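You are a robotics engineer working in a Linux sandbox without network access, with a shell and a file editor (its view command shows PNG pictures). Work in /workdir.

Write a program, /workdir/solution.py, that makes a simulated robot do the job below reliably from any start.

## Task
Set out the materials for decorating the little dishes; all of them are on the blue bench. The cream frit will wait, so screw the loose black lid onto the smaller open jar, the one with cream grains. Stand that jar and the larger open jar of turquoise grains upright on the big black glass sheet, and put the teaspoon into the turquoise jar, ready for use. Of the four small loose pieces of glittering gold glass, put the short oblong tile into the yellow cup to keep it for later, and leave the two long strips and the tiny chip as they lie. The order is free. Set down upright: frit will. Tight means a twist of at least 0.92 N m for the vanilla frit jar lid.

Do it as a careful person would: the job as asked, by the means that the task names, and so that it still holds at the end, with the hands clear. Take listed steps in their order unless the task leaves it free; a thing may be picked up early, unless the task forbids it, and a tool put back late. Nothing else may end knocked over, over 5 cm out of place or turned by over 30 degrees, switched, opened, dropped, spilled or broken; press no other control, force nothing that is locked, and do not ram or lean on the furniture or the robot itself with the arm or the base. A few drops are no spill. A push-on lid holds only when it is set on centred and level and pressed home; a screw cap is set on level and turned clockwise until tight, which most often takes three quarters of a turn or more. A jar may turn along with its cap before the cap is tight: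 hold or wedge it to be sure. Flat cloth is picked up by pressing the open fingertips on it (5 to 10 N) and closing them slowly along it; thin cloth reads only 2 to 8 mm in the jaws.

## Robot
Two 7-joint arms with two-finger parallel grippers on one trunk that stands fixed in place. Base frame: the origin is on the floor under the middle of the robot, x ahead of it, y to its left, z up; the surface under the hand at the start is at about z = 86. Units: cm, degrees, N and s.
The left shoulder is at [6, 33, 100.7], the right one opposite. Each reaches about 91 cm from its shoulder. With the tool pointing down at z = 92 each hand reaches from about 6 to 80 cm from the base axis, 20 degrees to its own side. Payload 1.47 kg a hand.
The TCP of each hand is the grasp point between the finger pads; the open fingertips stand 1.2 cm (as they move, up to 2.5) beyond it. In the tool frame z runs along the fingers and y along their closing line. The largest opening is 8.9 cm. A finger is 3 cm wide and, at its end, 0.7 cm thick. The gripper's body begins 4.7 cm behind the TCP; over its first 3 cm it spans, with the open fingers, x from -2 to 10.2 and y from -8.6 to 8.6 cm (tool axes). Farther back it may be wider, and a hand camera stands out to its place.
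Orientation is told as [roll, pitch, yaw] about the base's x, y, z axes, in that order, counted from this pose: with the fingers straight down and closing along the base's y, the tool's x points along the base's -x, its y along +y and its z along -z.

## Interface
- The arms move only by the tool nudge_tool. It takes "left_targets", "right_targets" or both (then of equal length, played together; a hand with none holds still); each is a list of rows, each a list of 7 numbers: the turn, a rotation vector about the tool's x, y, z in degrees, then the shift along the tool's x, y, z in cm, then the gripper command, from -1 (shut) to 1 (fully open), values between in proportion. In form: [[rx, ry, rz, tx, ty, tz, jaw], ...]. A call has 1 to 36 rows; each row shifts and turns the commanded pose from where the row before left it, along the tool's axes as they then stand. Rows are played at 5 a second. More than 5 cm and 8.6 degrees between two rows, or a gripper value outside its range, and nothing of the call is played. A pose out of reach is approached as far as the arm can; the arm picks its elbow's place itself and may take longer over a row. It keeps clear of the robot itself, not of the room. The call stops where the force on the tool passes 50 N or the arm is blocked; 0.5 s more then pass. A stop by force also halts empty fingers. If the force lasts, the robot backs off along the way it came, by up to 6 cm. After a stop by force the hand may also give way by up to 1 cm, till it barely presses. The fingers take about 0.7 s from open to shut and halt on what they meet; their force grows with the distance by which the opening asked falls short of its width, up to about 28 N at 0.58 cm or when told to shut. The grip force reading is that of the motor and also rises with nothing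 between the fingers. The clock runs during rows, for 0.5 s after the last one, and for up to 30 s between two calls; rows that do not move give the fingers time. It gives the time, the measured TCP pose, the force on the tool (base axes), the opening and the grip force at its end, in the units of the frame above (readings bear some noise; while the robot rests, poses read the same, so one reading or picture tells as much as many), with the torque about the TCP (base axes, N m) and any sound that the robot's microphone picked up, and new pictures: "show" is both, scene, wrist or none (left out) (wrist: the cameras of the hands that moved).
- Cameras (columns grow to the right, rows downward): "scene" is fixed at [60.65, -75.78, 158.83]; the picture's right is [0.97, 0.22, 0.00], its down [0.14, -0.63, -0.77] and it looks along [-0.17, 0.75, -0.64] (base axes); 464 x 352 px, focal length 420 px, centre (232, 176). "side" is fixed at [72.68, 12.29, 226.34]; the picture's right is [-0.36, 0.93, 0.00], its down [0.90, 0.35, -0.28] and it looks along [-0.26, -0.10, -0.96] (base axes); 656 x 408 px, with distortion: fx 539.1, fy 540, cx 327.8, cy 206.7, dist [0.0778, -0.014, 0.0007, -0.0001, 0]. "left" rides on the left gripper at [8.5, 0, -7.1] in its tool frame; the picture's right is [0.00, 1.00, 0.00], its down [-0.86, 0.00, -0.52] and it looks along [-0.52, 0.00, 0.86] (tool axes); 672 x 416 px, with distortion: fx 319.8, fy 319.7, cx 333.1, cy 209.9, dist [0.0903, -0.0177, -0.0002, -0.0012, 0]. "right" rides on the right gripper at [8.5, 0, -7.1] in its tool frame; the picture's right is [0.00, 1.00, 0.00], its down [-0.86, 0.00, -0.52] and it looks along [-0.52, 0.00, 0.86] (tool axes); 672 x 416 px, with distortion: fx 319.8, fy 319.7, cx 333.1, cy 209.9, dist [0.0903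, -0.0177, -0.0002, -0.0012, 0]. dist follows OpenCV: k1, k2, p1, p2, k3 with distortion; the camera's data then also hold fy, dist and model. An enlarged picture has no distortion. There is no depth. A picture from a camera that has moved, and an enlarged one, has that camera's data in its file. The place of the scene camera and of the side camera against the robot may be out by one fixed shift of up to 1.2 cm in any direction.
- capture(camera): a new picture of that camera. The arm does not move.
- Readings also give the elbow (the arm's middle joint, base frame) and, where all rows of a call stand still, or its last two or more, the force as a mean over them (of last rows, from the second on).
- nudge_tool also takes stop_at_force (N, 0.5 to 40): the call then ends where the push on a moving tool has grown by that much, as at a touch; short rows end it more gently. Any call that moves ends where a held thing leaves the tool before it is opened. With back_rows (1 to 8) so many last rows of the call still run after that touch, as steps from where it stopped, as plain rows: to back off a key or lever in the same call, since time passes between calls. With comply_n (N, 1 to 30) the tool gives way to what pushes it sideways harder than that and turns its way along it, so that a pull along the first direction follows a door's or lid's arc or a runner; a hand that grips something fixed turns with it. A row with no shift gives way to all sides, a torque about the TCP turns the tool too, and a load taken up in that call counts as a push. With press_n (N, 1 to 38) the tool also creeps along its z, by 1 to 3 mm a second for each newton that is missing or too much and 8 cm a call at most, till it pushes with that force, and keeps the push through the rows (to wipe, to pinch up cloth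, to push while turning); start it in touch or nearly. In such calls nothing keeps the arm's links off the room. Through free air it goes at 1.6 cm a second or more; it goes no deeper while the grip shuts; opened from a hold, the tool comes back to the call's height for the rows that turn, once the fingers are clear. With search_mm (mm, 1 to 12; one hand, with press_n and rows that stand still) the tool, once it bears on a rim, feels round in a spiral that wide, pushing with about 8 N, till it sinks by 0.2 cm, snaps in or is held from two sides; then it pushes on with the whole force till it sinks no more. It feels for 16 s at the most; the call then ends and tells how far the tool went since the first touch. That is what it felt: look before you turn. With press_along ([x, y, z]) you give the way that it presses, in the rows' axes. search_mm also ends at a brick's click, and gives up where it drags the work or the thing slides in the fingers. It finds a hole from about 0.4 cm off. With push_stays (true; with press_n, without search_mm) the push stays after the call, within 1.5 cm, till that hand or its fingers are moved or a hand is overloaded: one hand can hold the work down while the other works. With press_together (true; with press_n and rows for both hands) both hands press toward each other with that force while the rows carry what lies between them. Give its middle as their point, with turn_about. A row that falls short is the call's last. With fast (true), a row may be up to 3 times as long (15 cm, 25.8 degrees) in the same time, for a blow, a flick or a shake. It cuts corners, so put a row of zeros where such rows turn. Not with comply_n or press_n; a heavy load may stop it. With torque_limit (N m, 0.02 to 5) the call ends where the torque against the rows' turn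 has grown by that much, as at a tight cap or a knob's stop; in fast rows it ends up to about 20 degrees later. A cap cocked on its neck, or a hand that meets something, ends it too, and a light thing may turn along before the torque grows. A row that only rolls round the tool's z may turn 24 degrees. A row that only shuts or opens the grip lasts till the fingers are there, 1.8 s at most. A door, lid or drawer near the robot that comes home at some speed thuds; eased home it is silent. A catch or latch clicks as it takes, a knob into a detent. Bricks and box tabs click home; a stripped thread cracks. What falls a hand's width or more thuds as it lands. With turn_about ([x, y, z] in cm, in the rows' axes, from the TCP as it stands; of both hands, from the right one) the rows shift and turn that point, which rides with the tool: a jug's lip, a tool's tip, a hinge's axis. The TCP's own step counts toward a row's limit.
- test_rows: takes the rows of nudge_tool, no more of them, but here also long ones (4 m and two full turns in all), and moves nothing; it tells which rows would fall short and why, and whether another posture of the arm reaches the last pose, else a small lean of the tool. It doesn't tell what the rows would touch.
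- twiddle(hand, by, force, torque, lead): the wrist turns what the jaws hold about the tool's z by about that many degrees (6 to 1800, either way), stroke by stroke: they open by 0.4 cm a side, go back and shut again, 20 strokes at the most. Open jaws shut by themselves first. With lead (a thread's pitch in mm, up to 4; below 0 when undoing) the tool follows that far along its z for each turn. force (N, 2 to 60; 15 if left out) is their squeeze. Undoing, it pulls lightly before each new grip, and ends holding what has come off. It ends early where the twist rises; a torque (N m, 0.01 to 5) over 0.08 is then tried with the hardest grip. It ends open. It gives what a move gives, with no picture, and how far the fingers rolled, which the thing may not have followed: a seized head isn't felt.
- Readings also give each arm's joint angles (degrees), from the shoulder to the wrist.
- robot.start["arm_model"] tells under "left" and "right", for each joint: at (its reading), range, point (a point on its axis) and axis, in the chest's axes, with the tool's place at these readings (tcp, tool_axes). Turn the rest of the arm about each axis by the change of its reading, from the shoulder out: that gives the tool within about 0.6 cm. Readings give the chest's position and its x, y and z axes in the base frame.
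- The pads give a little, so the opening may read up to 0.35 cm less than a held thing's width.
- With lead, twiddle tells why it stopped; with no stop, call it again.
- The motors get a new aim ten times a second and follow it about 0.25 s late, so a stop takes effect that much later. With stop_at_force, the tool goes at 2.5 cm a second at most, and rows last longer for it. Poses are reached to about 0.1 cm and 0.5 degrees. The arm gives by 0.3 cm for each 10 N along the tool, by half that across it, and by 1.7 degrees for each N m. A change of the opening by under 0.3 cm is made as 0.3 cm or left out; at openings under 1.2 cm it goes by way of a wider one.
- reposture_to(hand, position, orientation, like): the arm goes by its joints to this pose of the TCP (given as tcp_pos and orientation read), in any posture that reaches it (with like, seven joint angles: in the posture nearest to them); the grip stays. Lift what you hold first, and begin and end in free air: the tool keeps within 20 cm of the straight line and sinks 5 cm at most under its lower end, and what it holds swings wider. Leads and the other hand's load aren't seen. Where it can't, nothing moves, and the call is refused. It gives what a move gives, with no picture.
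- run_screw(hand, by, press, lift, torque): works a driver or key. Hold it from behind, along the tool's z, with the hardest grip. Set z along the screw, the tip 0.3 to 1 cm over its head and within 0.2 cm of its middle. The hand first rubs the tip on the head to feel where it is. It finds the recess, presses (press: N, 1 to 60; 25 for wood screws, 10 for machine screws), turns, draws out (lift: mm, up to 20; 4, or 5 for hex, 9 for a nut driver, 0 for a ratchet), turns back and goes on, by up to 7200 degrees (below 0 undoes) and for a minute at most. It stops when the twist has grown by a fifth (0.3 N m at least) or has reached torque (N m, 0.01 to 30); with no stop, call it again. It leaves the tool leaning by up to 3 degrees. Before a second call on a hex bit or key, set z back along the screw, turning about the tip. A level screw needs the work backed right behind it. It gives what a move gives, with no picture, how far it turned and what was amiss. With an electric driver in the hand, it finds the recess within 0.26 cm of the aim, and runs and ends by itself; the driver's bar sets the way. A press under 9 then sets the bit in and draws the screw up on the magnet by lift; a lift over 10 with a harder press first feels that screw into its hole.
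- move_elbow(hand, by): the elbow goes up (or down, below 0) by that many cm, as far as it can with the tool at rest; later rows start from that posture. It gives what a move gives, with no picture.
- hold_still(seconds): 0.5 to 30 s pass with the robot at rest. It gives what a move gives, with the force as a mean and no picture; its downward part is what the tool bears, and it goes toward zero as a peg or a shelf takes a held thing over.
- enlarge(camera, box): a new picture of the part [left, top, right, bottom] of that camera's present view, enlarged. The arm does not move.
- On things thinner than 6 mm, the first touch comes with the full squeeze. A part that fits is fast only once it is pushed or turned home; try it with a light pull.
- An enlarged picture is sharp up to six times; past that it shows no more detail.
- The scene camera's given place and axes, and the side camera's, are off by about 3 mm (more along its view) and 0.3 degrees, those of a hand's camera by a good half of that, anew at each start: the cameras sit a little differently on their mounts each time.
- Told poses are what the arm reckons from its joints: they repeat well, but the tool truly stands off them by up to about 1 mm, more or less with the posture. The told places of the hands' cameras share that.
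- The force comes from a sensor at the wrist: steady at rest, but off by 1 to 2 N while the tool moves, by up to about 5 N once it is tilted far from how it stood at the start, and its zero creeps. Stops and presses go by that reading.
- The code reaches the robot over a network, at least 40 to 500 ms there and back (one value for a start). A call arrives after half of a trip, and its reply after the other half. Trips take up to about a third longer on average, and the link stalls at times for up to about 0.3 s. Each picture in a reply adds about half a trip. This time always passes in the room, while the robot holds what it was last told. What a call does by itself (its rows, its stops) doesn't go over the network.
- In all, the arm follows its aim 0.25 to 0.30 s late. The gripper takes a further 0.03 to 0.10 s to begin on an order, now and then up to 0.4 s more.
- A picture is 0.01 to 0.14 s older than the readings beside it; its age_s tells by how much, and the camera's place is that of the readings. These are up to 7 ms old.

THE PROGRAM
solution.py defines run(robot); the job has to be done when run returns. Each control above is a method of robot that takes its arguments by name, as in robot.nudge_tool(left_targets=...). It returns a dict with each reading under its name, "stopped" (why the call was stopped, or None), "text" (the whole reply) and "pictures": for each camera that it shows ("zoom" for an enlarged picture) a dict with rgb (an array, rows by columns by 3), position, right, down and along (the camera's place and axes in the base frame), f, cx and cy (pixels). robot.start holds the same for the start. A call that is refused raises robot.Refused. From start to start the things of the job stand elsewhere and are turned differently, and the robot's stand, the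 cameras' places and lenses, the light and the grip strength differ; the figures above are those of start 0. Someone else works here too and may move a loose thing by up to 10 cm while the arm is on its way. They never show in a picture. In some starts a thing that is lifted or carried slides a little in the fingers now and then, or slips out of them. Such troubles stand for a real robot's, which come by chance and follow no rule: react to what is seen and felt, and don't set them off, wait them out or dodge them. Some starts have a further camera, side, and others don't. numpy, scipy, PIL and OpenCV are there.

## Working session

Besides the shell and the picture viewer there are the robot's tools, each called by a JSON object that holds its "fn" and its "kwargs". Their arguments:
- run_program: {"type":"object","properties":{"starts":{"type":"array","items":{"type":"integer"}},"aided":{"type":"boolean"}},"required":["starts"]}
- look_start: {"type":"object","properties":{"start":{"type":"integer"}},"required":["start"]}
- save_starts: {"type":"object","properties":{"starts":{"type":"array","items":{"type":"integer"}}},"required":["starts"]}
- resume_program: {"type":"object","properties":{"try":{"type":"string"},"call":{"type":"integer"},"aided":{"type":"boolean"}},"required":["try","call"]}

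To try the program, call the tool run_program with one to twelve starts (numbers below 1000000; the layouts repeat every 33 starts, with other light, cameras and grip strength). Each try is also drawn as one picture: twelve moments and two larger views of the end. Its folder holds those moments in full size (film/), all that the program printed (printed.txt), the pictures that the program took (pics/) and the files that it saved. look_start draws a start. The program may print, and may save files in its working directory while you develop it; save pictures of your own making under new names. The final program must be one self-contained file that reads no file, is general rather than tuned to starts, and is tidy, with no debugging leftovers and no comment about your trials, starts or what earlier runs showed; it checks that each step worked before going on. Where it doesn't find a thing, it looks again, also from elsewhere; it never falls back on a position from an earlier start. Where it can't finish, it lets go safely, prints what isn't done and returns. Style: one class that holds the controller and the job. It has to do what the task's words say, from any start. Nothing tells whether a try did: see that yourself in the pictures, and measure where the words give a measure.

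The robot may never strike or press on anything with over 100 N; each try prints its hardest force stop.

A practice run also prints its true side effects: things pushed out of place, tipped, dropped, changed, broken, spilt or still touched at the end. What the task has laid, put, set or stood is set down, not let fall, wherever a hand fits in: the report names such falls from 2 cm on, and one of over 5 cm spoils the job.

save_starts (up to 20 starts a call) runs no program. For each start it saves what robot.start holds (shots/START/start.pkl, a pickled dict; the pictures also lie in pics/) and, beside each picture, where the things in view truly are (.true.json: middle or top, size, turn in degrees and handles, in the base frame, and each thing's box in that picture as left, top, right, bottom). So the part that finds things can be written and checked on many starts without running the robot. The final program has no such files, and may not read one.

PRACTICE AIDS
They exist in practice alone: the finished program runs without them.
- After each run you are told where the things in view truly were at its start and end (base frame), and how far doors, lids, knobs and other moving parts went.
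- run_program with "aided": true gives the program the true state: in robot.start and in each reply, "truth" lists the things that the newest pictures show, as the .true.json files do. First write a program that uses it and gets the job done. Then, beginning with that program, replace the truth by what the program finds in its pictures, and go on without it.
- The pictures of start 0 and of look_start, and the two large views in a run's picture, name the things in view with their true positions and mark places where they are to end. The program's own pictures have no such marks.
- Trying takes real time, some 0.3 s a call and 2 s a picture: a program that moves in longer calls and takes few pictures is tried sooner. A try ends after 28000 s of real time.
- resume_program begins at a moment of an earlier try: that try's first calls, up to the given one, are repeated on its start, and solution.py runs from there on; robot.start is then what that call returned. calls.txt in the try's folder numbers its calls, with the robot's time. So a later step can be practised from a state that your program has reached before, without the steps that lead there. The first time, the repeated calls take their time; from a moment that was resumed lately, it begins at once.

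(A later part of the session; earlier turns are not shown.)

```bash
cd /workdir; cat src/b_motion.py
```

```text
class FritSetter:
    """Drives both arms, finds the things with the hand cameras and does the job step by step.

    A step that goes wrong raises an error; the hands are then freed and the step is tried again.
    """

    def __init__(self, robot):
        self.robot = robot
        self.reading = robot.start
        self.aimed = {hand: self.pose(hand) for hand in SIDE}
        self.opening = dict.fromkeys(SIDE, OPEN)
        self.held = dict.fromkeys(SIDE)
        self.usual_posture = {hand: list(robot.start[hand + "_joint angles"]) for hand in SIDE}
        self.bench_colour = {}
        self.camera_error = {}
        self.things = {}
        self.sheet = None
        self.seen_as = dict.fromkeys(("sheet", "bench", "gold"), False)
        self.loose = {"tile", "cup", "turquoise jar", "spoon", "lid", "cream jar"}
        self.missed = set()
        self.awkward = []
        self.seat_play = 0.2
        self.twist = 0.0
        self.done = set()

    # ---------------------------------------------------------------- moving

    def pose(self, hand):
        turn = Rotation.from_euler("xyz", self.reading[hand + "_orientation"], degrees=True)
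        return np.array(self.reading[hand + "_tcp_pos"], float), turn.as_matrix() @ FINGERS_DOWN

    def width(self, hand):
        return self.reading[hand + "_gripper_width"]

    def wrench(self, hand):
        return np.array([self.reading[hand + "_wrist_force"], self.reading[hand + "_moment"]], float)

    def now(self, hand):
        """The stance that the hand was last sent to."""
        position, axes = self.aimed[hand]
        heading = np.degrees(np.arctan2(axes[1, 1], axes[0, 1])) + 90
        wrist = outward(hand, position) + SIDE[hand] * self.reading[hand + "_joint angles"][6]
        lean = np.degrees(np.arctan2(axes[:, 2] @ unit(heading), -axes[2, 2]))
        return np.array([*position, wrist + wrap(heading - wrist), lean])

    def play(self, hand, stances, **stops):
        """Go through the stances, one a row, while they are in reach. Gives True if a touch or a twist stopped the hand."""
        for first in range(0, len(stances), 36):
            frames = [self.aimed[hand], *((pose[:3], aim(*pose[3:])) for pose in stances[first:first + 36])]
            rows = [[*Rotation.from_matrix(axes.T @ next_axes).as_rotvec(degrees=True), *(axes.T @ (next_position - position)),
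                     2 * self.opening[hand] / OPEN - 1] for (position, axes), (next_position, next_axes) in zip(frames, frames[1:])]
            self.reading = self.robot.nudge_tool(**{hand + "_targets": np.round(rows, 5).tolist()}, **stops)
            self.aimed[hand] = frames[-1]
            stopped, short = bool(self.reading["stopped"]), "out of reach" in self.reading["text"]
            if stopped:
                self.aimed = {side: self.pose(side) for side in SIDE}
            elif short:
                self.reading = self.robot.hold_still(seconds=0.5)
                self.aimed[hand] = self.pose(hand)
            self.check_hold(hand)
            if stopped or short:
                return stopped
        return False

    def move(self, hand, *corners, step=3.5, **stops):
        """Go straight from corner to corner, with a short rest at each; nothing may stop the hand."""
        corners, stances = [self.now(hand), *corners], []
        for start, end in zip(corners, corners[1:]):
            if abs(end - start).max() > 0.01:
                stances += [in_reach(hand, pose) for pose in between(start, end, step)[:-1]] + [end, end]
        if self.play(hand, stances, **stops):
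            raise RuntimeError(f"the {hand} hand was stopped: {self.reading['stopped']}")
        position, axes = self.pose(hand)
        turn = Rotation.from_matrix(axes.T @ aim(*corners[-1][3:])).magnitude()
        if np.linalg.norm(position - corners[-1][:3]) > 1.0 or np.degrees(turn) > 4:
            self.aimed[hand] = (position, axes)
            raise RuntimeError(f"the {hand} hand fell short of its aim")

    def rest(self, hand, rows=2):
        self.play(hand, [self.now(hand)] * rows)

    def set_jaws(self, hand, opening):
        if opening != self.opening[hand]:
            self.opening[hand] = opening
            self.rest(hand)

    def touch_down(self, hand, depth, force=3.0, step=0.15):
        """Sink until something is met, and give the height of the TCP there; None if nothing is."""
        start = self.now(hand)
        met = self.play(hand, between(start, raised(start, -depth), step), stop_at_force=force)
        return self.pose(hand)[0][2] if met else None

    def reposture(self, hand, pose, like):
        angles = Rotation.from_matrix(aim(*pose[3:]) @ FINGERS_DOWN).as_euler("xyz", degrees=True)
        self.reading = self.robot.reposture_to(hand=hand, position=pose[:3].tolist(), orientation=angles.tolist(), like=like)
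        self.aimed[hand] = self.pose(hand)

    def lift_elbow(self, hand):
        """Raise an elbow that has swung aside: reaching out from there would wind up the shoulder."""
        if abs(self.reading[hand + "_joint angles"][2]) > 30:
            self.reading = self.robot.move_elbow(hand=hand, by=20)
            self.check_hold(hand)

    def unwind(self, hand):
        """Where the shoulder has wound up toward the end of its range, turn it back, high over the bench."""
        pose, joints = self.now(hand), self.reading[hand + "_joint angles"]
        if max(abs(joints[0]), abs(joints[2])) > 110:
            high = in_reach(hand, raised(pose, max(BENCH + 32 - pose[2], 0)), 45.0)
            self.fly(hand, high)
            with contextlib.suppress(self.robot.Refused):
                self.reposture(hand, high, [*self.usual_posture[hand][:6], joints[6]])
            self.check_hold(hand)
            self.fly(hand, pose)

    def obstacles(self, ignored):
        """Upright cylinders (x, y, radius, top) around the things that have been seen."""
        cylinders = []
        for name, thing in self.things.items():
            if name in ignored:
                continue
            if name == "spoon":
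                cylinders += [(*(thing["place"] + along * unit(thing["heading"])[:2]), 1.6, BENCH + 1.4)
                              for along in np.linspace(-5.6, 5.6, 6)]
            elif name == "turquoise jar" and "spoon" not in self.things:
                cylinders.append((*thing["place"], 5.0, BENCH + 16.5))
            elif name in ROUND:
                cylinders.append((*thing["place"], ROUND[name]["radius"], BENCH + GLASS + ROUND[name]["height"]))
        return cylinders

    def room(self, hand, stances, opening=None, ignored=()):
        """The least gap that the hand and its load leave to the things at these stances."""
        points = hand_points(round(self.width(hand) if opening is None else opening, 1))
        if self.held[hand]:
            points = np.vstack([points, self.held[hand]["points"]])
            ignored = (*ignored, self.held[hand]["name"])
        points = np.vstack([pose[:3] + points @ aim(*pose[3:]).T for pose in stances])
        return min((np.maximum(np.hypot(points[:, 0] - x, points[:, 1] - y) - radius, points[:, 2] - top).min()
                    for x, y, radius, top in self.obstacles(ignored)), default=99.0)

    def roomiest(self, hand, choices, opening=None, ignored=(), liked=None):
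        """Of several lists of stances, the one that leaves room and whose heading is nearest to the liked one."""
        if not choices:
            raise RuntimeError(f"the {hand} arm cannot take the stance that is needed")
        liked = self.now(hand)[3] if liked is None else liked
        return max(choices, key=lambda stances: min(self.room(hand, stances, opening, ignored), 2.0)
                   - 0.002 * abs(stances[0][3] - liked))

    def need_room(self, hand, pose, name):
        if self.room(hand, [pose], ignored=(name,)) < 0.2:
            raise RuntimeError(f"there is no room for the {hand} hand at the {name}")

    def fly(self, hand, end, swerves=(0,), **pace):
        """Rise as far as needed to pass the things, cross over to a stance and sink to it."""
        start = self.now(hand)
        if self.room(hand, [end]) < 0:
            raise RuntimeError(f"there is no room where the {hand} hand is to go")
        if stretch(hand, end) > stretch(hand, start) + 5:
            self.lift_elbow(hand)
        lowest = max(min(start[2], end[2]), 0 if self.held[hand] or apart(start, end) < 6 else BENCH + 16)
        aside = np.array([start[1] - end[1], end[0] - start[0], 0, 0, 0]) / max(apart(start, end), 1)
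        for level, swerve, share in itertools.product(lowest + np.arange(0, 24, 1.5), swerves, (0.5, 0.25, 0.75)):
            first, last = (in_reach(hand, raised(pose, level - pose[2])) if level > pose[2] else pose for pose in (start, end))
            corners = [first, first + share * (last - first) + swerve * aside, last] if swerve else [first, last]
            if (not swerve and share != 0.5) or (swerve and not 32 < corners[1][0] < 64):
                continue
            way = [pose for a, b in zip(corners, corners[1:]) for pose in between(a, b, 2.0, 15)]
            if self.room(hand, way) > min(1.2, self.room(hand, [first, last]) - 0.1) > 0.3:
                return self.move(hand, *corners, end, **pace)
        raise RuntimeError(f"there is no clear way for the {hand} hand")

    def skim(self, hand, name, gap):
        """Carry the load low toward a thing while the way is clear, and stop that far from it."""
        start, place = self.now(hand), self.things[name]["place"]
        way = between(start, np.array([*place, *start[2:]]), 1.0)
        clear = list(itertools.takewhile(lambda pose: apart(pose, place) > gap and self.room(hand, [pose]) > 2.5
                                         and arm_allows(hand, pose), way))
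        if clear:
            self.lift_elbow(hand)
            self.move(hand, clear[-1], step=1.0)

    def to_viewpoint(self, hand, viewpoint):
        x, y, z, heading = viewpoint
        self.fly(hand, stance(hand, (x, y * SIDE[hand], z), heading * SIDE[hand]))
        if not self.held[hand]:
            self.unwind(hand)

    def take_turn(self, hand):
        """Get the other hand out of this one's way."""
        self.to_viewpoint("left" if hand == "right" else "right", VIEWPOINTS[-1])

    # ---------------------------------------------------------------- holding

    def gripping(self, hand):
        return self.reading[hand + "_grasp_force"] > 2.5

    def grasp(self, hand, name, width, points, squeeze=FULL_SQUEEZE):
        """Close the fingers on a thing of this width; points outline it in the tool frame.

        They are asked for no more than the squeeze, so that they do not shove a thing that slips out of them.
        """
        self.set_jaws(hand, max(width - squeeze, 0.0))
        self.rest(hand, 1)
        if abs(self.width(hand) - width) > 0.45 or not self.gripping(hand):
            self.set_jaws(hand, min(max(self.width(hand), width) + 0.6, OPEN))
            self.things.pop(name, None)
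            self.missed.add(name)
            raise RuntimeError(f"the fingers missed the {name}")
        self.held[hand] = dict(name=name, width=self.width(hand), points=np.array(points), low=self.now(hand))

    def land(self, hand, name, pose):
        """Come down softly until the fingertips touch at a flat thing."""
        self.need_room(hand, pose, name)
        self.move(hand, raised(pose, 6.0), raised(pose, 1.6), step=1.2)
        self.rest(hand, 3)
        if (self.touch_down(hand, 2.4) or 99) > pose[2] + 0.75:
            raise RuntimeError(f"the fingers did not get down to the {name}")

    def pinch(self, hand, name, pose, width, length, squeeze=FULL_SQUEEZE):
        """Set the fingertips down beside a flat thing, close them on it and lift it a little."""
        self.land(hand, name, pose)
        thing, (position, axes) = self.things[name], self.pose(hand)
        outline = at(thing["place"], BENCH + 0.8) + np.linspace(-0.5, 0.5, 8)[:, None] * length * unit(thing["heading"])
        self.grasp(hand, name, width, (outline - position) @ axes, squeeze)
        self.move(hand, raised(self.now(hand), 1.8), step=0.6)

    def check_hold(self, hand):
        """See that the load is still held as it was taken, and note the last low stance, where it can be set down."""
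        held, pose = self.held[hand], self.now(hand)
        if held and pose[2] < held["low"][2] + 2.5:
            held["low"] = raised(pose, held["low"][2] - pose[2])
        if held and (self.width(hand) < held["width"] - 0.4 or not self.gripping(hand)):
            self.things.pop(held["name"], None)
            self.reading = self.robot.hold_still(seconds=1.0)
            held["width"] = self.width(hand)
            if held["width"] > 0.15 and self.gripping(hand):
                raise RuntimeError(f"the {held['name']} slid in the fingers")
            self.held[hand] = None
            raise RuntimeError(f"the {held['name']} slipped out of the fingers")

    def release(self, hand, play=1.2):
        self.held[hand] = None
        self.set_jaws(hand, min(self.width(hand) + play, OPEN))

    def set_down(self, hand):
        """Set what the hand holds down where it was last carried low."""
        held = self.held[hand]
        height = self.now(hand)[2] - held["low"][2]
        if height > 2.5:
            self.fly(hand, raised(held["low"], height), step=2.0)
        self.touch_down(hand, height + 1.0, step=0.3)
        self.release(hand, 0.6)
        self.things.pop(held["name"], None)

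    def free_hands(self):
        """After a setback: set down what is held and draw both hands up clear of everything."""
        for hand in SIDE:
            for action in (self.set_down, self.set_down, self.withdraw, self.withdraw):
                try:
                    if action == self.withdraw or self.held[hand]:
                        action(hand)
                except Exception as trouble:
                    print(f"While freeing the {hand} hand: {trouble}")

    def withdraw(self, hand):
        """Let go, lift the hand clear and bring it back to pointing down."""
        if self.held[hand]:
            self.touch_down(hand, self.now(hand)[2] - BENCH, step=0.3)
        if self.gripping(hand) or self.opening[hand] < self.width(hand) - 0.2:
            self.release(hand)
        start = self.now(hand)
        if start[4] > 70:
            self.take_turn(hand)
            self.set_jaws(hand, OPEN)
            back = start - np.array([*5 * unit(start[3]), 0, 0]) * (start[2] < BENCH + 12)
            self.move(hand, back, raised(back, BENCH + 24 - back[2]), stance(hand, FREE_AIR, 90, HOLDING_LEAN), step=2.5)
            self.reposture(hand, stance(hand, (36, -24, BENCH + 34), 130), self.usual_posture[hand])
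        elif start[2] < BENCH + 20.5:
            self.move(hand, raised(start, 2.0), in_reach(hand, raised(start, max(BENCH + 21 - start[2], 2.0))), step=2.5)
```

```bash
cd /workdir; cat src/c_vision.py
```

```text
    # ---------------------------------------------------------------- seeing

    def develop(self, hand, picture):
        """Add to a hand camera's picture its colours, taken against the blue of the bench, and where the fingers are."""
        view = dict(picture)
        rgb = cv2.GaussianBlur(np.float32(picture["rgb"]), (0, 0), 0.7) + 8
        blue = (rgb[..., 2] > 1.15 * rgb[..., :2].max(axis=2)) & (rgb[..., 2] > 60)
        if hand not in self.bench_colour or blue.mean() > 0.3:
            self.bench_colour[hand] = np.median(rgb[blue] if blue.any() else rgb.reshape(-1, 3), axis=0)
        view["colour"] = rgb / self.bench_colour[hand]
        red, green, light = np.moveaxis(np.log(view["colour"]), 2, 0)
        red, green = red - light, green - light
        grain = np.sqrt(cv2.blur((light - cv2.blur(light, (7, 7))) ** 2, (5, 5)))
        view["not bench"] = ramp(np.maximum(red, green), 0.12, 0.38)
        view["yellow"] = ramp(red, 1.05, 1.5)
        shine = view["colour"][..., 0] - 1.9 * view["colour"][..., 2]
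        brightest = np.maximum(cv2.dilate(cv2.blur(shine, (3, 3)), np.ones((7, 7))), 0.25)
        view["gold"] = ramp(shine / brightest, 0.25, 0.65) * view["yellow"]
        view["turquoise"] = ramp(green - red, 0.1, 0.25) * ramp(green, 0.25, 0.4)
        view["cream"] = ramp(red, 0.55, 0.7) * ramp(red, 1.4, 1.1) * ramp(light, -1.6, -1.3) * ramp(grain, 0.04, 0.09)
        view["plain dark"] = (ramp(abs(red - 0.5), 0.3, 0.2) * ramp(light, -0.2, -0.4) * ramp(grain, 0.12, 0.06))
        view["black"] = ramp(light, -1.0, -1.3) * ramp(red, 1.3, 1.0)
        view["free"] = np.ones(red.shape, np.float32)
        position, axes = self.pose(hand)
        for box in hand_boxes(self.width(hand))[:6]:
            grown = np.array(box) + np.tile([-0.25, 0.25], 3)
            pixels = np.column_stack(project(view, position + box_points(grown, 0.8) @ axes.T))
            pixels = pixels[pixels[:, 1] > 0]
            if len(pixels) > 2:
                cv2.fillConvexPoly(view["free"], cv2.convexHull(np.int32(pixels)), 0.0)
        view["position"] = np.array(view["position"]) - axes[:, :2] @ self.camera_error.get(hand, np.zeros(2))
        return view

    def on_sheet(self, place, margin=0.0):
        return self.sheet is not None and cv2.pointPolygonTest(self.sheet, tuple(map(float, place)), True) > margin

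    def foot_height(self, name):
        """The height of what a thing stands on: the sheet if it was last seen there, else the bench."""
        return BENCH + GLASS * (name in self.things and self.on_sheet(self.things[name]["place"]))

    def bare_ground(self, view, ground):
        """Places where the black "sheet" or the "bench" shows in this view or earlier ones, and how far around it is bare."""
        step = 0.3
        grid = level_grid(WORK_AREA, step, BENCH + GLASS)
        seen = sample(view, (view["black"] if ground == "sheet" else 1 - view["not bench"]) * view["free"], grid) > 0.5
        for *place, radius, top in self.obstacles(()):
            scale = (view["position"][2] - BENCH) / (view["position"][2] - top)
            hidden = view["position"][:2] + scale * (place - view["position"][:2])
            seen &= np.linalg.norm(grid[..., :2] - hidden, axis=2) > scale * radius
        self.seen_as[ground] |= seen
        self.seen_as["gold"] |= sample(view, view["gold"], grid) > 0.3
        bare = cv2.morphologyEx(np.uint8(self.seen_as[ground]), cv2.MORPH_CLOSE, np.ones((4, 4)))
        _, labels, stats, _ = cv2.connectedComponentsWithStats(cv2.morphologyEx(bare, cv2.MORPH_OPEN, np.ones((9, 9))))
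        sizes = stats[:, cv2.CC_STAT_AREA] * (np.minimum(stats[:, 2], stats[:, 3]) * step > 10.5)
        sizes[0] = 0
        if sizes.max() * step ** 2 < 250:
            return np.zeros((0, 2)), np.zeros(0)
        bare = labels == sizes.argmax()
        if ground == "sheet":
            self.sheet = cv2.convexHull(np.vstack([grid[bare, :2], *([] if self.sheet is None else self.sheet)]))
        bare &= cv2.dilate(np.uint8(self.seen_as["gold"]), np.ones((9, 9))) == 0
        reach = cv2.distanceTransform(np.pad(np.uint8(bare), 1), cv2.DIST_L2, 5)[1:-1, 1:-1] * step
        return np.float64(grid[bare][:, :2]), reach[bare]

    @staticmethod
    def gold_gaps(tile):
        """Cells counted along and across the tile, and the distance from each to the other pieces of gold glass."""
        along, across = offsets(6.0, 0.05)
        points = (at(tile["place"] + tile["shift"], BENCH + 2 * GLASS) + along[..., None] * unit(tile["heading"])
                  + across[..., None] * unit(tile["heading"] + 90))
        others = (sample(tile["view"], tile["view"]["gold"], points) > 0.5) & (beyond_tile(along, across) > 0.15)
        return along, across, cv2.distanceTransform(np.uint8(~others), cv2.DIST_L2, 5) * 0.05

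    def clear_of_gold(self, tile, opening):
        """The shift along the tile that keeps the fingers off the other pieces, and the gap that they leave there."""
        along, across, gap = self.gold_gaps(tile)
        track = (abs(across) > TILE_WIDTH / 2) & (abs(across) < opening / 2 + 0.75)
        gaps = {shift: min(gap[track & (abs(along - shift) < 1.5)].min(), 0.5) for shift in np.linspace(-1.0, 1.0, 21)}
        best = max(gaps, key=lambda shift: gaps[shift] - 0.1 * abs(shift))
        return best * unit(tile["heading"]), gaps[best]

    def way_from_gold(self, tile):
        """The level direction in which the tile gets clear of the other pieces soonest."""
        along, across, gap = self.gold_gaps(tile)

        def clearance(turn):
            shifts = np.outer([0.6, 1.2, 1.8, 2.4], unit(turn)[:2])
            return sum(min(gap[beyond_tile(along - x, across - y) < 0].min(), 2.0) for x, y in shifts)

        return unit(tile["heading"] + max(range(0, 360, 15), key=clearance))

    @staticmethod
    def shows_tile_in(cup):
        """Whether the cup's plain floor shows the edges and the glitter of something that lies on it."""
        x, y = offsets(1.9, 0.1)
        floor = at(cup["place"], BENCH + 0.5) + np.dstack([x, y, 0 * x])
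        red = np.log(sample(cup["view"], cup["view"]["colour"][..., 0], floor) + 0.01)
        detail = cv2.GaussianBlur(red, (0, 0), 0.8) - cv2.GaussianBlur(red, (0, 0), 3.0)
        return np.percentile(abs(detail[np.hypot(x, y) < 1.9]), 92) > 0.052

    @staticmethod
    def shows_handle_in(jar):
        """Whether the two edges of a handle lean out over the jar's rim, on the side away from the camera."""
        view = jar["view"]
        colour = np.log(view["colour"] + 0.1)
        along, across = np.meshgrid(np.arange(1.0, 3.9, 0.05), np.arange(-0.6, 0.61, 0.05), indexing="ij")
        away = np.degrees(np.arctan2(*(jar["place"] - view["position"][:2])[::-1]))
        for heading in away + np.arange(-48, 49, 3):
            rim = at(jar["place"], BENCH + GLASS + ROUND["turquoise jar"]["height"]) + 2.8 * unit(heading)
            points = rim + along[..., None] * (0.31 * unit(heading) + 0.95 * UP) + across[..., None] * unit(heading + 90)
            strip = gaussian_filter1d(sample(view, colour, points), 3, axis=0)
            lengthwise, crosswise = ((slope ** 2).sum(axis=2) for slope in np.gradient(strip, axis=(0, 1)))
            edge = ((crosswise - 4 * lengthwise) / (crosswise + 4 * lengthwise + 0.001)).mean(axis=0)
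            if min(edge[across[0] < -0.2].max(), edge[across[0] > 0.2].max()) > 0.45:
                return True
        return False

    def find(self, view, name, area=WORK_AREA):
        """Where this view shows the named thing, as a dict with its "place" and the "score" of the match; else None."""
        if name == "tile":
            return self.find_tile(view, area)
        if name == "spoon":
            return self.find_spoon(view, area)
        return self.find_round(view, name, area)

    def find_round(self, view, name, area):
        """Search for the thing's circle where the colours suit it, then fit the circle."""
        step = 0.15
        radius, height = ROUND[name]["circle"]
        area = np.array(area) + [-7, 7, -7, 7]
        grid = level_grid(area, step, self.foot_height(name) + height)
        x, y = offsets(6.0, step)
        distance = np.hypot(x, y) + 1e-6

        def share(colour, z, inner, outer):
            plane = level_grid(area, step, self.foot_height(name) + z)
            part = (distance > inner) & (distance < outer)
            seen = mean_under(sample(view, view["free"], plane), part)
            return mean_under(sample(view, view[colour] * view["free"], plane), part) / np.maximum(seen, 0.5)

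        if name == "cup":
            suits = ramp(share("yellow", height, 0, 3.0), 0.55, 0.85)
        elif name == "turquoise jar":
            suits = ramp(share("turquoise", 4.0, 0, 3.5), 0.04, 0.2)
        elif name == "cream jar":
            suits = ramp(share("cream", 3.0, 0, 3.2), 0.12, 0.4) * ramp(share("plain dark", 9.4, 0, 3.0), 0.7, 0.5)
        elif name == "closed jar":
            suits = ramp(share("plain dark", height, 0, 2.8), 0.55, 0.8) * ramp(share("cream", 2.5, 0, 3.6), 0.01, 0.05)
        else:
            suits = ramp(share("plain dark", height, 0, 2.8), 0.55, 0.8) * ramp(share("plain dark", height, 4.3, 5.5), 0.6, 0.35)
        flat = cv2.GaussianBlur(sample(view, np.log(view["colour"] + 0.2), grid), (0, 0), 0.7)
        free = cv2.erode(sample(view, view["free"], grid), np.ones((5, 5))) > 0.99
        along_x, along_y = np.gradient(flat, axis=(0, 1))
        tensor = [(along_x * along_x).sum(2), (along_x * along_y).sum(2), (along_y * along_y).sum(2)]
        weight = free / (tensor[0] + tensor[2] + 0.004)
        band = abs(distance - radius) < (0.25 if "ring" in ROUND[name] else 0.15)
        roundness = sum(cv2.filter2D(np.float32(part * weight), -1, np.float32(band * turn / distance ** 2 / band.sum()))
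                        for part, turn in zip(tensor, (x * x - y * y, 4 * x * y, y * y - x * x)))
        score = (roundness * suits)[40:-40, 40:-40].copy()
        for _ in range(3):
            row, column = np.unravel_index(score.argmax(), score.shape)
            if score[row, column] < 0.12:
                break
            found = self.fit_circle(view, name, grid[row + 40, column + 40])
            if found:
                return dict(found, score=found["score"] * float(suits[row + 40, column + 40]))
            score[max(row - 5, 0):row + 6, max(column - 5, 0):column + 6] = 0
        return None

    def fit_circle(self, view, name, centre, least=0.5):
        """Fit the thing's circle near a centre; None unless that share of it is seen.

        The camera may sit a little higher or lower than it is told to, so a smaller and a larger circle are tried too.
        """
        radius, ring = ROUND[name]["circle"][0], ROUND[name].get("ring")
        play = 0.6 * radius / (view["position"][2] - centre[2])
        fits = {size: self.fit_rays(view, centre, radius + size * play, ring) for size in (0, 1, -1)}
        best = max(fits, key=lambda size: fits[size]["score"] - 0.06 * abs(size))
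        return fits[best] if fits[best]["score"] >= least else None

    @staticmethod
    def fit_rays(view, centre, radius, ring):
        """Move a circle onto the edge, or the bright or dark ring, that rays from its centre meet."""
        rays = np.array([unit(angle) for angle in range(0, 360, 4)])
        step = 0.02
        steps = np.arange(-45, 46) * step
        centre, design = np.array(centre, float), np.column_stack([rays[:, :2], np.ones(len(rays))])
        for window in (0.45, 0.3, 0.2):
            points = centre + rays[:, None] * (radius + steps)[None, :, None]
            lines = gaussian_filter1d(sample(view, view["colour"], points), 2.0, axis=1)
            lines = gaussian_filter1d(lines, 0.7, axis=0, mode="wrap")
            if ring:
                line = ring * (lines[..., 0] - 0.35 * lines[..., 2])
                response = line - (np.roll(line, 16, axis=1) + np.roll(line, -16, axis=1)) / 2
                response = gaussian_filter1d(response, 3.0, axis=1)
            else:
                response = np.linalg.norm(np.roll(lines, 5, axis=1) - np.roll(lines, -5, axis=1), axis=2) / 2
            inside = abs(steps) <= window
            peak = response[:, inside].argmax(axis=1)
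            miss = steps[inside][peak]
            usable = ((response[:, inside].max(axis=1) > 0.035) & (abs(miss) < window - step)
                      & (sample(view, view["free"], points[:, 30:61]).min(axis=1) > 0.99))
            fit = np.zeros(3)
            for scale in (0.4, 0.25, 0.15, 0.12, 0.12):
                weight = usable * np.maximum(1 - ((miss - design @ fit) / scale) ** 2, 0) ** 2
                fit = np.linalg.solve(design.T * weight @ design + np.diag([0.1, 0.1, 6.0]), design.T * weight @ miss)
            centre[:2] += fit[:2]
        share = float(np.mean(usable & (abs(miss - design @ fit) < 0.12)))
        return dict(place=centre[:2], score=share if abs(fit[2]) < 0.17 else 0.0)

    def find_spoon(self, view, area):
        """Look for the spoon as something that is not bench, and on the black sheet as something bright."""
        matches = [self.match_spoon(view, area, view["not bench"])]
        if self.sheet is not None:
            (x0, y0), (x1, y1) = self.sheet.min(axis=(0, 1)) - 5, self.sheet.max(axis=(0, 1)) + 5
            area = (max(area[0], x0), min(area[1], x1), max(area[2], y0), min(area[3], y1))
            if area[0] < area[1] and area[2] < area[3]:
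                centimetre = view["f"] / (view["position"][2] - BENCH)
                light = np.uint8(np.clip(150 + 50 * np.log(view["colour"][..., 1]), 0, 255))
                bright = ramp(cv2.subtract(light, cv2.medianBlur(light, 2 * int(3.2 * centimetre) + 1)) / 50, 0.3, 0.6)
                bright = cv2.morphologyEx(np.float32(bright), cv2.MORPH_CLOSE, np.ones((int(0.7 * centimetre),) * 2))
                sheet = cv2.medianBlur(np.uint8(255 * view["not bench"]), 2 * int(3.2 * centimetre) + 1) > 128
                matches.append(self.match_spoon(view, area, np.where(sheet, bright, view["not bench"])))
        return max(filter(None, matches), key=lambda match: match["score"], default=None)

    @staticmethod
    def match_spoon(view, area, odd):
        """Match the spoon's outline against what is odd in the view; "heading" points from the handle to the bowl."""
        def outline(along, across):
            half = np.interp(along, *SPOON_OUTLINE, left=-9, right=-9)
            beyond = np.maximum(abs(across) - np.maximum(half, 0), abs(along) - SPOON_LENGTH / 2)
            inner = abs(across) < np.maximum(half - 0.1, 0.15 * (half > 0))
            return inner & (along < 2.2), inner & (along >= 2.2), (beyond > 0.5) & (beyond < 1.3)

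        step = 0.25
        grid = level_grid(np.array(area) + [-9, 9, -9, 9], step, BENCH + 0.7)
        steel = odd * (1 - view["yellow"]) * view["free"]
        other = odd * view["free"] + 0.4 * (1 - view["free"])
        flat, beside = sample(view, steel, grid), sample(view, other, grid)
        x, y = offsets(8.5, step)
        best = (0.0, None, None)
        for heading in range(0, 360, 6):
            c, s, _ = unit(heading)
            handle, bowl, margin = outline(x * c + y * s, y * c - x * s)
            score = np.minimum(mean_under(flat, handle) + 0.15, mean_under(flat, bowl)) - 1.5 * mean_under(beside, margin)
            cell = np.unravel_index(score.argmax(), score.shape)
            if score[cell] > best[0]:
                best = (score[cell], grid[cell], heading)
        if best[0] < 0.3:
            return None
        along, across = np.meshgrid(np.arange(-8.4, 8.5, 0.1), np.arange(-2.8, 2.85, 0.1), indexing="ij")
        handle, bowl, margin = outline(along, across)
        beyond = ~(handle | bowl) & (abs(across) < np.interp(along, *SPOON_OUTLINE) + 0.6) & (abs(along) < 7.7)
        height = np.interp(along, [-7, -5, 2, 7], [0.2, 0.3, 1.1, 1.1])

        def cover(pose, image=steel):
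            points = (at(pose, BENCH) + along[..., None] * unit(pose[2]) + across[..., None] * unit(pose[2] + 90)
                      + height[..., None] * UP)
            return sample(view, image, points)

        start = np.array([*best[1][:2], best[2]], float)
        weights = 2.0 * handle + bowl - beyond
        pose = minimize(lambda p: -(cover(p) * weights).sum(), start, method="Nelder-Mead",
                        options=dict(initial_simplex=start + np.vstack([np.zeros(3), np.diag([0.3, 0.3, 3])]),
                                     xatol=0.02, fatol=0.5)).x
        seen = cover(pose)
        score = min(seen[handle].mean() + 0.15, seen[bowl].mean()) - 1.5 * cover(pose, other)[margin].mean()
        return dict(place=pose[:2], heading=wrap(pose[2]), score=float(score)) if score > 0.45 else None

    def find_tile(self, view, area):
        """Match a gold oblong of the tile's size that has little gold about it; "heading" is along its length."""
        step, top = 0.1, BENCH + 2 * GLASS
        gold = view["gold"] * view["free"]
        coarse = level_grid(area, 0.4, top)
        x, y = offsets(3.2, 0.4)
        flat = sample(view, gold, coarse)
        likely = mean_under(flat, np.hypot(x, y) < 1.0) - mean_under(flat, abs(np.hypot(x, y) - 2.6) < 0.6)
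        x, y = offsets(2.5, step)
        best = (0.0, None, None)
        for _ in range(4):
            row, column = np.unravel_index(likely.argmax(), likely.shape)
            if likely[row, column] < 0.25:
                break
            likely[max(row - 4, 0):row + 5, max(column - 4, 0):column + 5] = 0
            grid = level_grid(around(coarse[row, column], 5.0), step, top)
            flat = sample(view, gold, grid)
            for heading in range(0, 180, 6):
                c, s, _ = unit(heading)
                out = beyond_tile(x * c + y * s, y * c - x * s)
                score = (mean_under(flat, out < -0.1) - mean_under(flat, (out > 0.2) & (out < 0.7)))[25:-25, 25:-25]
                cell = np.unravel_index(score.argmax(), score.shape)
                if score[cell] > best[0]:
                    best = (score[cell], grid[25:-25, 25:-25][cell], heading)
        if best[0] < 0.62:
            return None
        along, across = offsets(2.0, 0.04)
        weights = -np.tanh(beyond_tile(along, across) / 0.06) * (abs(beyond_tile(along, across)) < 0.3)

        def cover(pose):
            return sample(view, gold, at(pose, top) + along[..., None] * unit(pose[2]) + across[..., None] * unit(pose[2] + 90))

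        start = np.array([*best[1][:2], best[2]], float)
        pose = minimize(lambda p: -(cover(p) * weights).sum(), start, method="Nelder-Mead",
                        options=dict(initial_simplex=start + np.vstack([np.zeros(3), np.diag([0.1, 0.1, 3])]),
                                     xatol=0.005, fatol=0.1)).x
        return dict(place=pose[:2], heading=wrap(pose[2]), score=float(best[0]))
```

```bash
cd /workdir; sed -n 1,250p src/d_job.py
```

```text
    # ---------------------------------------------------------------- finding

    def look(self, hand):
        return self.develop(hand, self.robot.capture(camera=hand)["pictures"][hand])

    def note(self, views, reach=None):
        """Update the places of the loose things that these views show well; give the names of those."""
        seen = set()
        for name in sorted(self.loose - {held["name"] for held in self.held.values() if held}):
            area = WORK_AREA
            if reach is not None:
                if name not in self.things or name == "tile" or apart(self.things[name]["place"], reach) > 26:
                    continue
                area = around(self.things[name]["place"], 11)
            least = 0.66 if name == "spoon" else 0.55
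            sightings = [found for view in views if (found := self.find(view, name, area)) and found["score"] > least]
            if sightings:
                self.things[name] = max(sightings, key=lambda found: found["score"])
                seen.add(name)
        return seen

    def surveys(self, hand, first=0):
        """Look over the bench from one viewpoint after another, giving each view and what it showed."""
        for viewpoint in np.roll(VIEWPOINTS, -first, axis=0):
            self.to_viewpoint(hand, viewpoint)
            view = self.look(hand)
            yield view, self.note([view])

    def known(self, hand, name, first=0):
        """Where a thing was last seen; if it has gone from there, search for it."""
        if name not in self.things and not any(name in seen for _, seen in self.surveys(hand, first)):
            raise RuntimeError(f"the {name} is nowhere to be seen")
        return self.things[name]

    def sight(self, hand, name, heading, height, stand_off):
        """Look at a thing from close above the place where it was; give where it is, or None if it has gone."""
        place = self.things[name]["place"]
        pose = stance(hand, at(place, BENCH + height) - stand_off * unit(heading), heading)
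        while self.room(hand, [pose]) < 1.0:
            pose = raised(pose, 1.0)
        self.fly(hand, in_reach(hand, pose))
        if stretch(hand, pose) > 48:
            self.unwind(hand)
        view = self.look(hand)
        self.note([view], reach=place)
        found = self.find(view, name, around(place, 12))
        if found is None or found["score"] < (0.68 if name == "tile" else 0.5):
            self.things.pop(name)
            return None
        self.things[name] = found
        return dict(found, view=view, axes=self.pose(hand)[1][:2, :2]) if apart(found["place"], place) < 1.2 else None

    def locate(self, hand, name, heading_for, height, twice=False, stand_off=0.0):
        """Hover at a thing until a picture confirms its place, ending at the heading that heading_for(thing) gives.

        Looking twice, from opposite sides, also measures the error of the hand's camera.
        """
        for attempt in range(6):
            thing = self.known(hand, name, attempt)
            heading = heading_for(thing)
            first = None
            if twice:
                turn = wrap(heading - outward(hand, thing["place"]))
                opposite = heading - np.copysign(min(180, abs(turn) + WRIST_RANGE), turn)
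                first = self.sight(hand, name, opposite, height, stand_off)
                if first is None:
                    continue
                heading = heading_for(first) if "heading" in first else heading
            found = self.sight(hand, name, heading, height, stand_off)
            if found is None or ("heading" in found and abs(wrap(heading_for(found) - heading)) > 8):
                continue
            if first:
                change = found["axes"] - first["axes"]
                if abs(np.linalg.det(change)) < 2:
                    continue
                error = np.linalg.solve(change, found["place"] - first["place"])
                self.camera_error[hand] = self.camera_error.get(hand, 0) + error
                found["shift"] = found["axes"] @ error
                self.things[name]["place"] = found["place"] = found["place"] - found["shift"]
            return found
        raise RuntimeError(f"the place of the {name} could not be confirmed")

    def upright_choices(self, hand, positions):
        """For each heading that the arm allows at all these positions, the stances with the fingers down."""
        headings = outward(hand, positions[0]) + np.arange(-150, 151, 10)
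        choices = [[np.array([*position, heading, 0.0]) for position in positions] for heading in headings]
        return [poses for poses in choices if all(arm_allows(hand, pose) for pose in poses)]

    def free_spots(self, hand, name, ground, radius):
        """Places in reach on the bare sheet or bench where a thing of this radius can stand, each with its margin."""
        for view, _ in self.surveys(hand):
            places, reach = self.bare_ground(view, ground)
            margin = reach - radius
            for x, y, size, top in self.obstacles((name,)):
                gap = np.hypot(*(places - [x, y]).T) - size - radius
                margin = np.minimum(margin, gap - (3.5 if top > BENCH + 8 else 0.5))
            if spots := [(place, gap) for place, gap in zip(places, margin) if gap > 0.8 and can_lift_at(hand, place)]:
                return spots
        return []

    def bench_spot(self, hand, name, radius, suits):
        """The free place in the near part of the bench that is closest to a thing and suits."""
        start = self.things[name]["place"]
        places = [place for place, _ in self.free_spots(hand, name, "bench", radius)[::7] if 30 < place[0] < 52]
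        spot = next(filter(suits, sorted(places, key=lambda place: apart(place, start))), None)
        if spot is None:
            raise RuntimeError(f"no better place for the {name} was found")
        return spot

    # ---------------------------------------------------------------- the job

    def roomiest_grip(self, hand, name, grips):
        """Of these grips (reach, turn, lean) on a flat thing, the stance of the one that has most room."""
        choices = [[astride(hand, self.things[name], *grip)] for grip in grips]
        choices = [poses for poses in choices if arm_allows(hand, poses[0])] or choices
        return self.roomiest(hand, choices, ignored=(name,), liked=outward(hand, choices[0][0]) + 60 * SIDE[hand])[0]

    def make_room(self, hand, name, wanted, grips, width, length):
        """Take a flat thing by one of these grips and lay it down where the hand can take the wanted stance."""
        def suits(place):
            shift = at(place - self.things[name]["place"], 0)
            poses = [stance(hand, pose[:3] + shift, *pose[3:]) for pose in (wanted, grip)]
            return arm_allows(hand, poses[0], 3.0) and self.room(hand, poses, ignored=(name,)) > 2.0

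        grip = self.roomiest_grip(hand, name, grips)
        spot = self.bench_spot(hand, name, length / 2, suits)
        self.set_jaws(hand, width + 1.2)
        thing = self.locate(hand, name, lambda _: self.roomiest_grip(hand, name, grips)[3], 14.0)
        self.pinch(hand, name, self.roomiest_grip(hand, name, grips), width, length)
        self.fly(hand, self.now(hand) + [*(spot - thing["place"]), 0, 0, 0], SWERVES, step=1.0)
        self.touch_down(hand, 3.0)
        self.release(hand, 0.6)
        self.things[name]["place"] = spot

    def tile_is_kept(self, hand):
        cup = self.locate(hand, "cup", lambda _: self.now(hand)[3], 16.0, stand_off=4.0)
        if self.shows_tile_in(cup):
            self.loose.discard("tile")
            self.things.pop("tile", None)
        return "tile" not in self.loose

    def draw_tile_clear(self, hand, pose, way):
        """Press the shut fingertips on the tile and slide it along a way."""
        self.set_jaws(hand, 0.0)
        self.land(hand, "tile", pose + [*(0.3 * way + GLASS * UP), 0, 0])
        start = self.now(hand)
        self.play(hand, [start] * 3 + between(start, start + [*2.5 * way, 0, 0], 0.2), press_n=4.0)
        self.aimed[hand] = self.pose(hand)
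        self.move(hand, raised(self.now(hand), 2.0), step=0.5)
        self.things["tile"]["place"] += 2.5 * way[:2]
        self.missed.discard("tile")

    def take_tile(self, hand):
        """Pick up the tile by its long sides; give how far along it the fingers stand from its middle."""
        lengthwise, crosswise = [(0, 0), (0, 180)], [(0, 90), (0, -90)]
        for _ in range(3):
            self.set_jaws(hand, TILE_WIDTH + 0.55)
            tile = self.locate(hand, "tile", lambda _: self.roomiest_grip(hand, "tile", lengthwise)[3], 11.0, twice=True)
            middle = self.roomiest_grip(hand, "tile", lengthwise)
            shift, gap = self.clear_of_gold(tile, self.width(hand))
            pose = middle + [*shift, 0, 0]
            if self.room(hand, [pose], ignored=("tile",)) < 0.3:
                self.make_room(hand, "tile", pose, crosswise, TILE_LENGTH, TILE_LENGTH)
            elif gap < 0.12 or "tile" in self.missed:
                self.draw_tile_clear(hand, middle, self.way_from_gold(tile))
            else:
                self.pinch(hand, "tile", pose, TILE_WIDTH, TILE_LENGTH, squeeze=0.3)
                return shift @ unit(pose[3])
        raise RuntimeError("there is no room at the tile")

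    def keep_tile(self, hand="left"):
        """Put the gold tile into the yellow cup."""
        self.take_turn(hand)
        self.set_jaws(hand, TILE_WIDTH + 0.55)
        if not {"tile", "cup"} <= self.things.keys() and self.tile_is_kept(hand):
            return

        def over_cup(cup):
            return self.roomiest(hand, self.upright_choices(hand, [at(cup["place"], BENCH + 4.0)]), ignored=("cup",))[0][3]

        along = self.take_tile(hand)
        self.skim(hand, "cup", 11.0)
        cup = self.locate(hand, "cup", over_cup, 9.5, stand_off=4.0)
        heading = self.now(hand)[3]
        pose = stance(hand, at(cup["place"], BENCH + 4.1) + 0.2 * along * unit(heading), heading)
        self.need_room(hand, pose, "cup")
        self.move(hand, raised(pose, 4.9), step=1.5)
        if self.touch_down(hand, 4.9, force=2.0, step=0.4):
            if self.now(hand)[2] > pose[2] + 0.4:
                raise RuntimeError("the tile did not get down into the cup")
            self.move(hand, raised(self.now(hand), 0.3))
        self.release(hand, 0.4)
        self.things.pop("tile")
        self.move(hand, raised(self.now(hand), 1.0), step=0.5)
        self.set_jaws(hand, 1.3)
        self.withdraw(hand)
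        if not self.tile_is_kept(hand):
            raise RuntimeError("the tile is not seen in the cup")

    def take_round(self, hand, name, spot=None, liked=None, twice=False):
        """Take a lid or a jar from above, at a heading that also suits the spot where it is to go."""
        shape = ROUND[name]
        height, width = shape["grip"]
        opening = min(width + 1.8, OPEN)

        def heading_for(thing):
            positions = [at(place, BENCH + height) for place in (thing["place"], spot) if place is not None]
            return self.roomiest(hand, self.upright_choices(hand, positions), opening, (name,), liked)[0][3]

        self.set_jaws(hand, opening)
        thing = self.locate(hand, name, heading_for, shape["circle"][1] + 10, twice or hand not in self.camera_error)
        pose = stance(hand, at(thing["place"], self.foot_height(name) + height), self.now(hand)[3])
        self.need_room(hand, pose, name)
        self.move(hand, raised(pose, 2.6), step=1.0)
        self.move(hand, pose, step=0.4, stop_at_force=4.0)
        outline = [shape["radius"] * unit(angle) + z * UP for angle in range(0, 360, 20)
                   for z in np.linspace(height - shape["height"], height, 4)]
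        self.grasp(hand, name, width, outline, width if name == "lid" else FULL_SQUEEZE)
        position, axes = self.pose(hand)
        return (at(thing["place"], position[2]) - position) @ axes[:, 0]

    def carry(self, hand, name, spot):
        """Take a jar, carry it low around whatever is in the way, and set it down upright."""
        self.take_round(hand, name, spot)
        lifted = raised(self.now(hand), 1.8)
        self.move(hand, lifted, step=0.6)
        self.fly(hand, np.array([*spot, *lifted[2:]]), SWERVES, step=0.6, stop_at_force=6.0)
        if self.touch_down(hand, 2.6, force=4.0) is None:
            raise RuntimeError(f"the {name} did not come to stand")
        self.things[name]["place"] = self.pose(hand)[0][:2]
        self.release(hand, 1.8)

    def stands_on_sheet(self, name):
        return name in self.things and self.on_sheet(self.things[name]["place"], ROUND[name]["radius"] - 0.3)

    def stand_jar(self, name, hands):
        """Stand a jar on the bare black sheet with the first hand that finds a place, and see that it is there."""
        for hand in hands:
            self.take_turn(hand)
            if self.stands_on_sheet(name):
                break
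            self.set_jaws(hand, OPEN)
            spots = self.free_spots(hand, name, "sheet", ROUND[name]["radius"])
            if spots and can_lift_at(hand, self.known(hand, name)["place"]):
                nearest_on_own_side = min(spots, key=lambda spot: spot[0] @ [1, -0.5 * SIDE[hand]] - 4 * min(spot[1], 1.7))
                self.carry(hand, name, nearest_on_own_side[0])
                break
        self.locate(hand, name, lambda _: self.now(hand)[3], ROUND[name]["circle"][1] + 10)
        if not self.stands_on_sheet(name):
```

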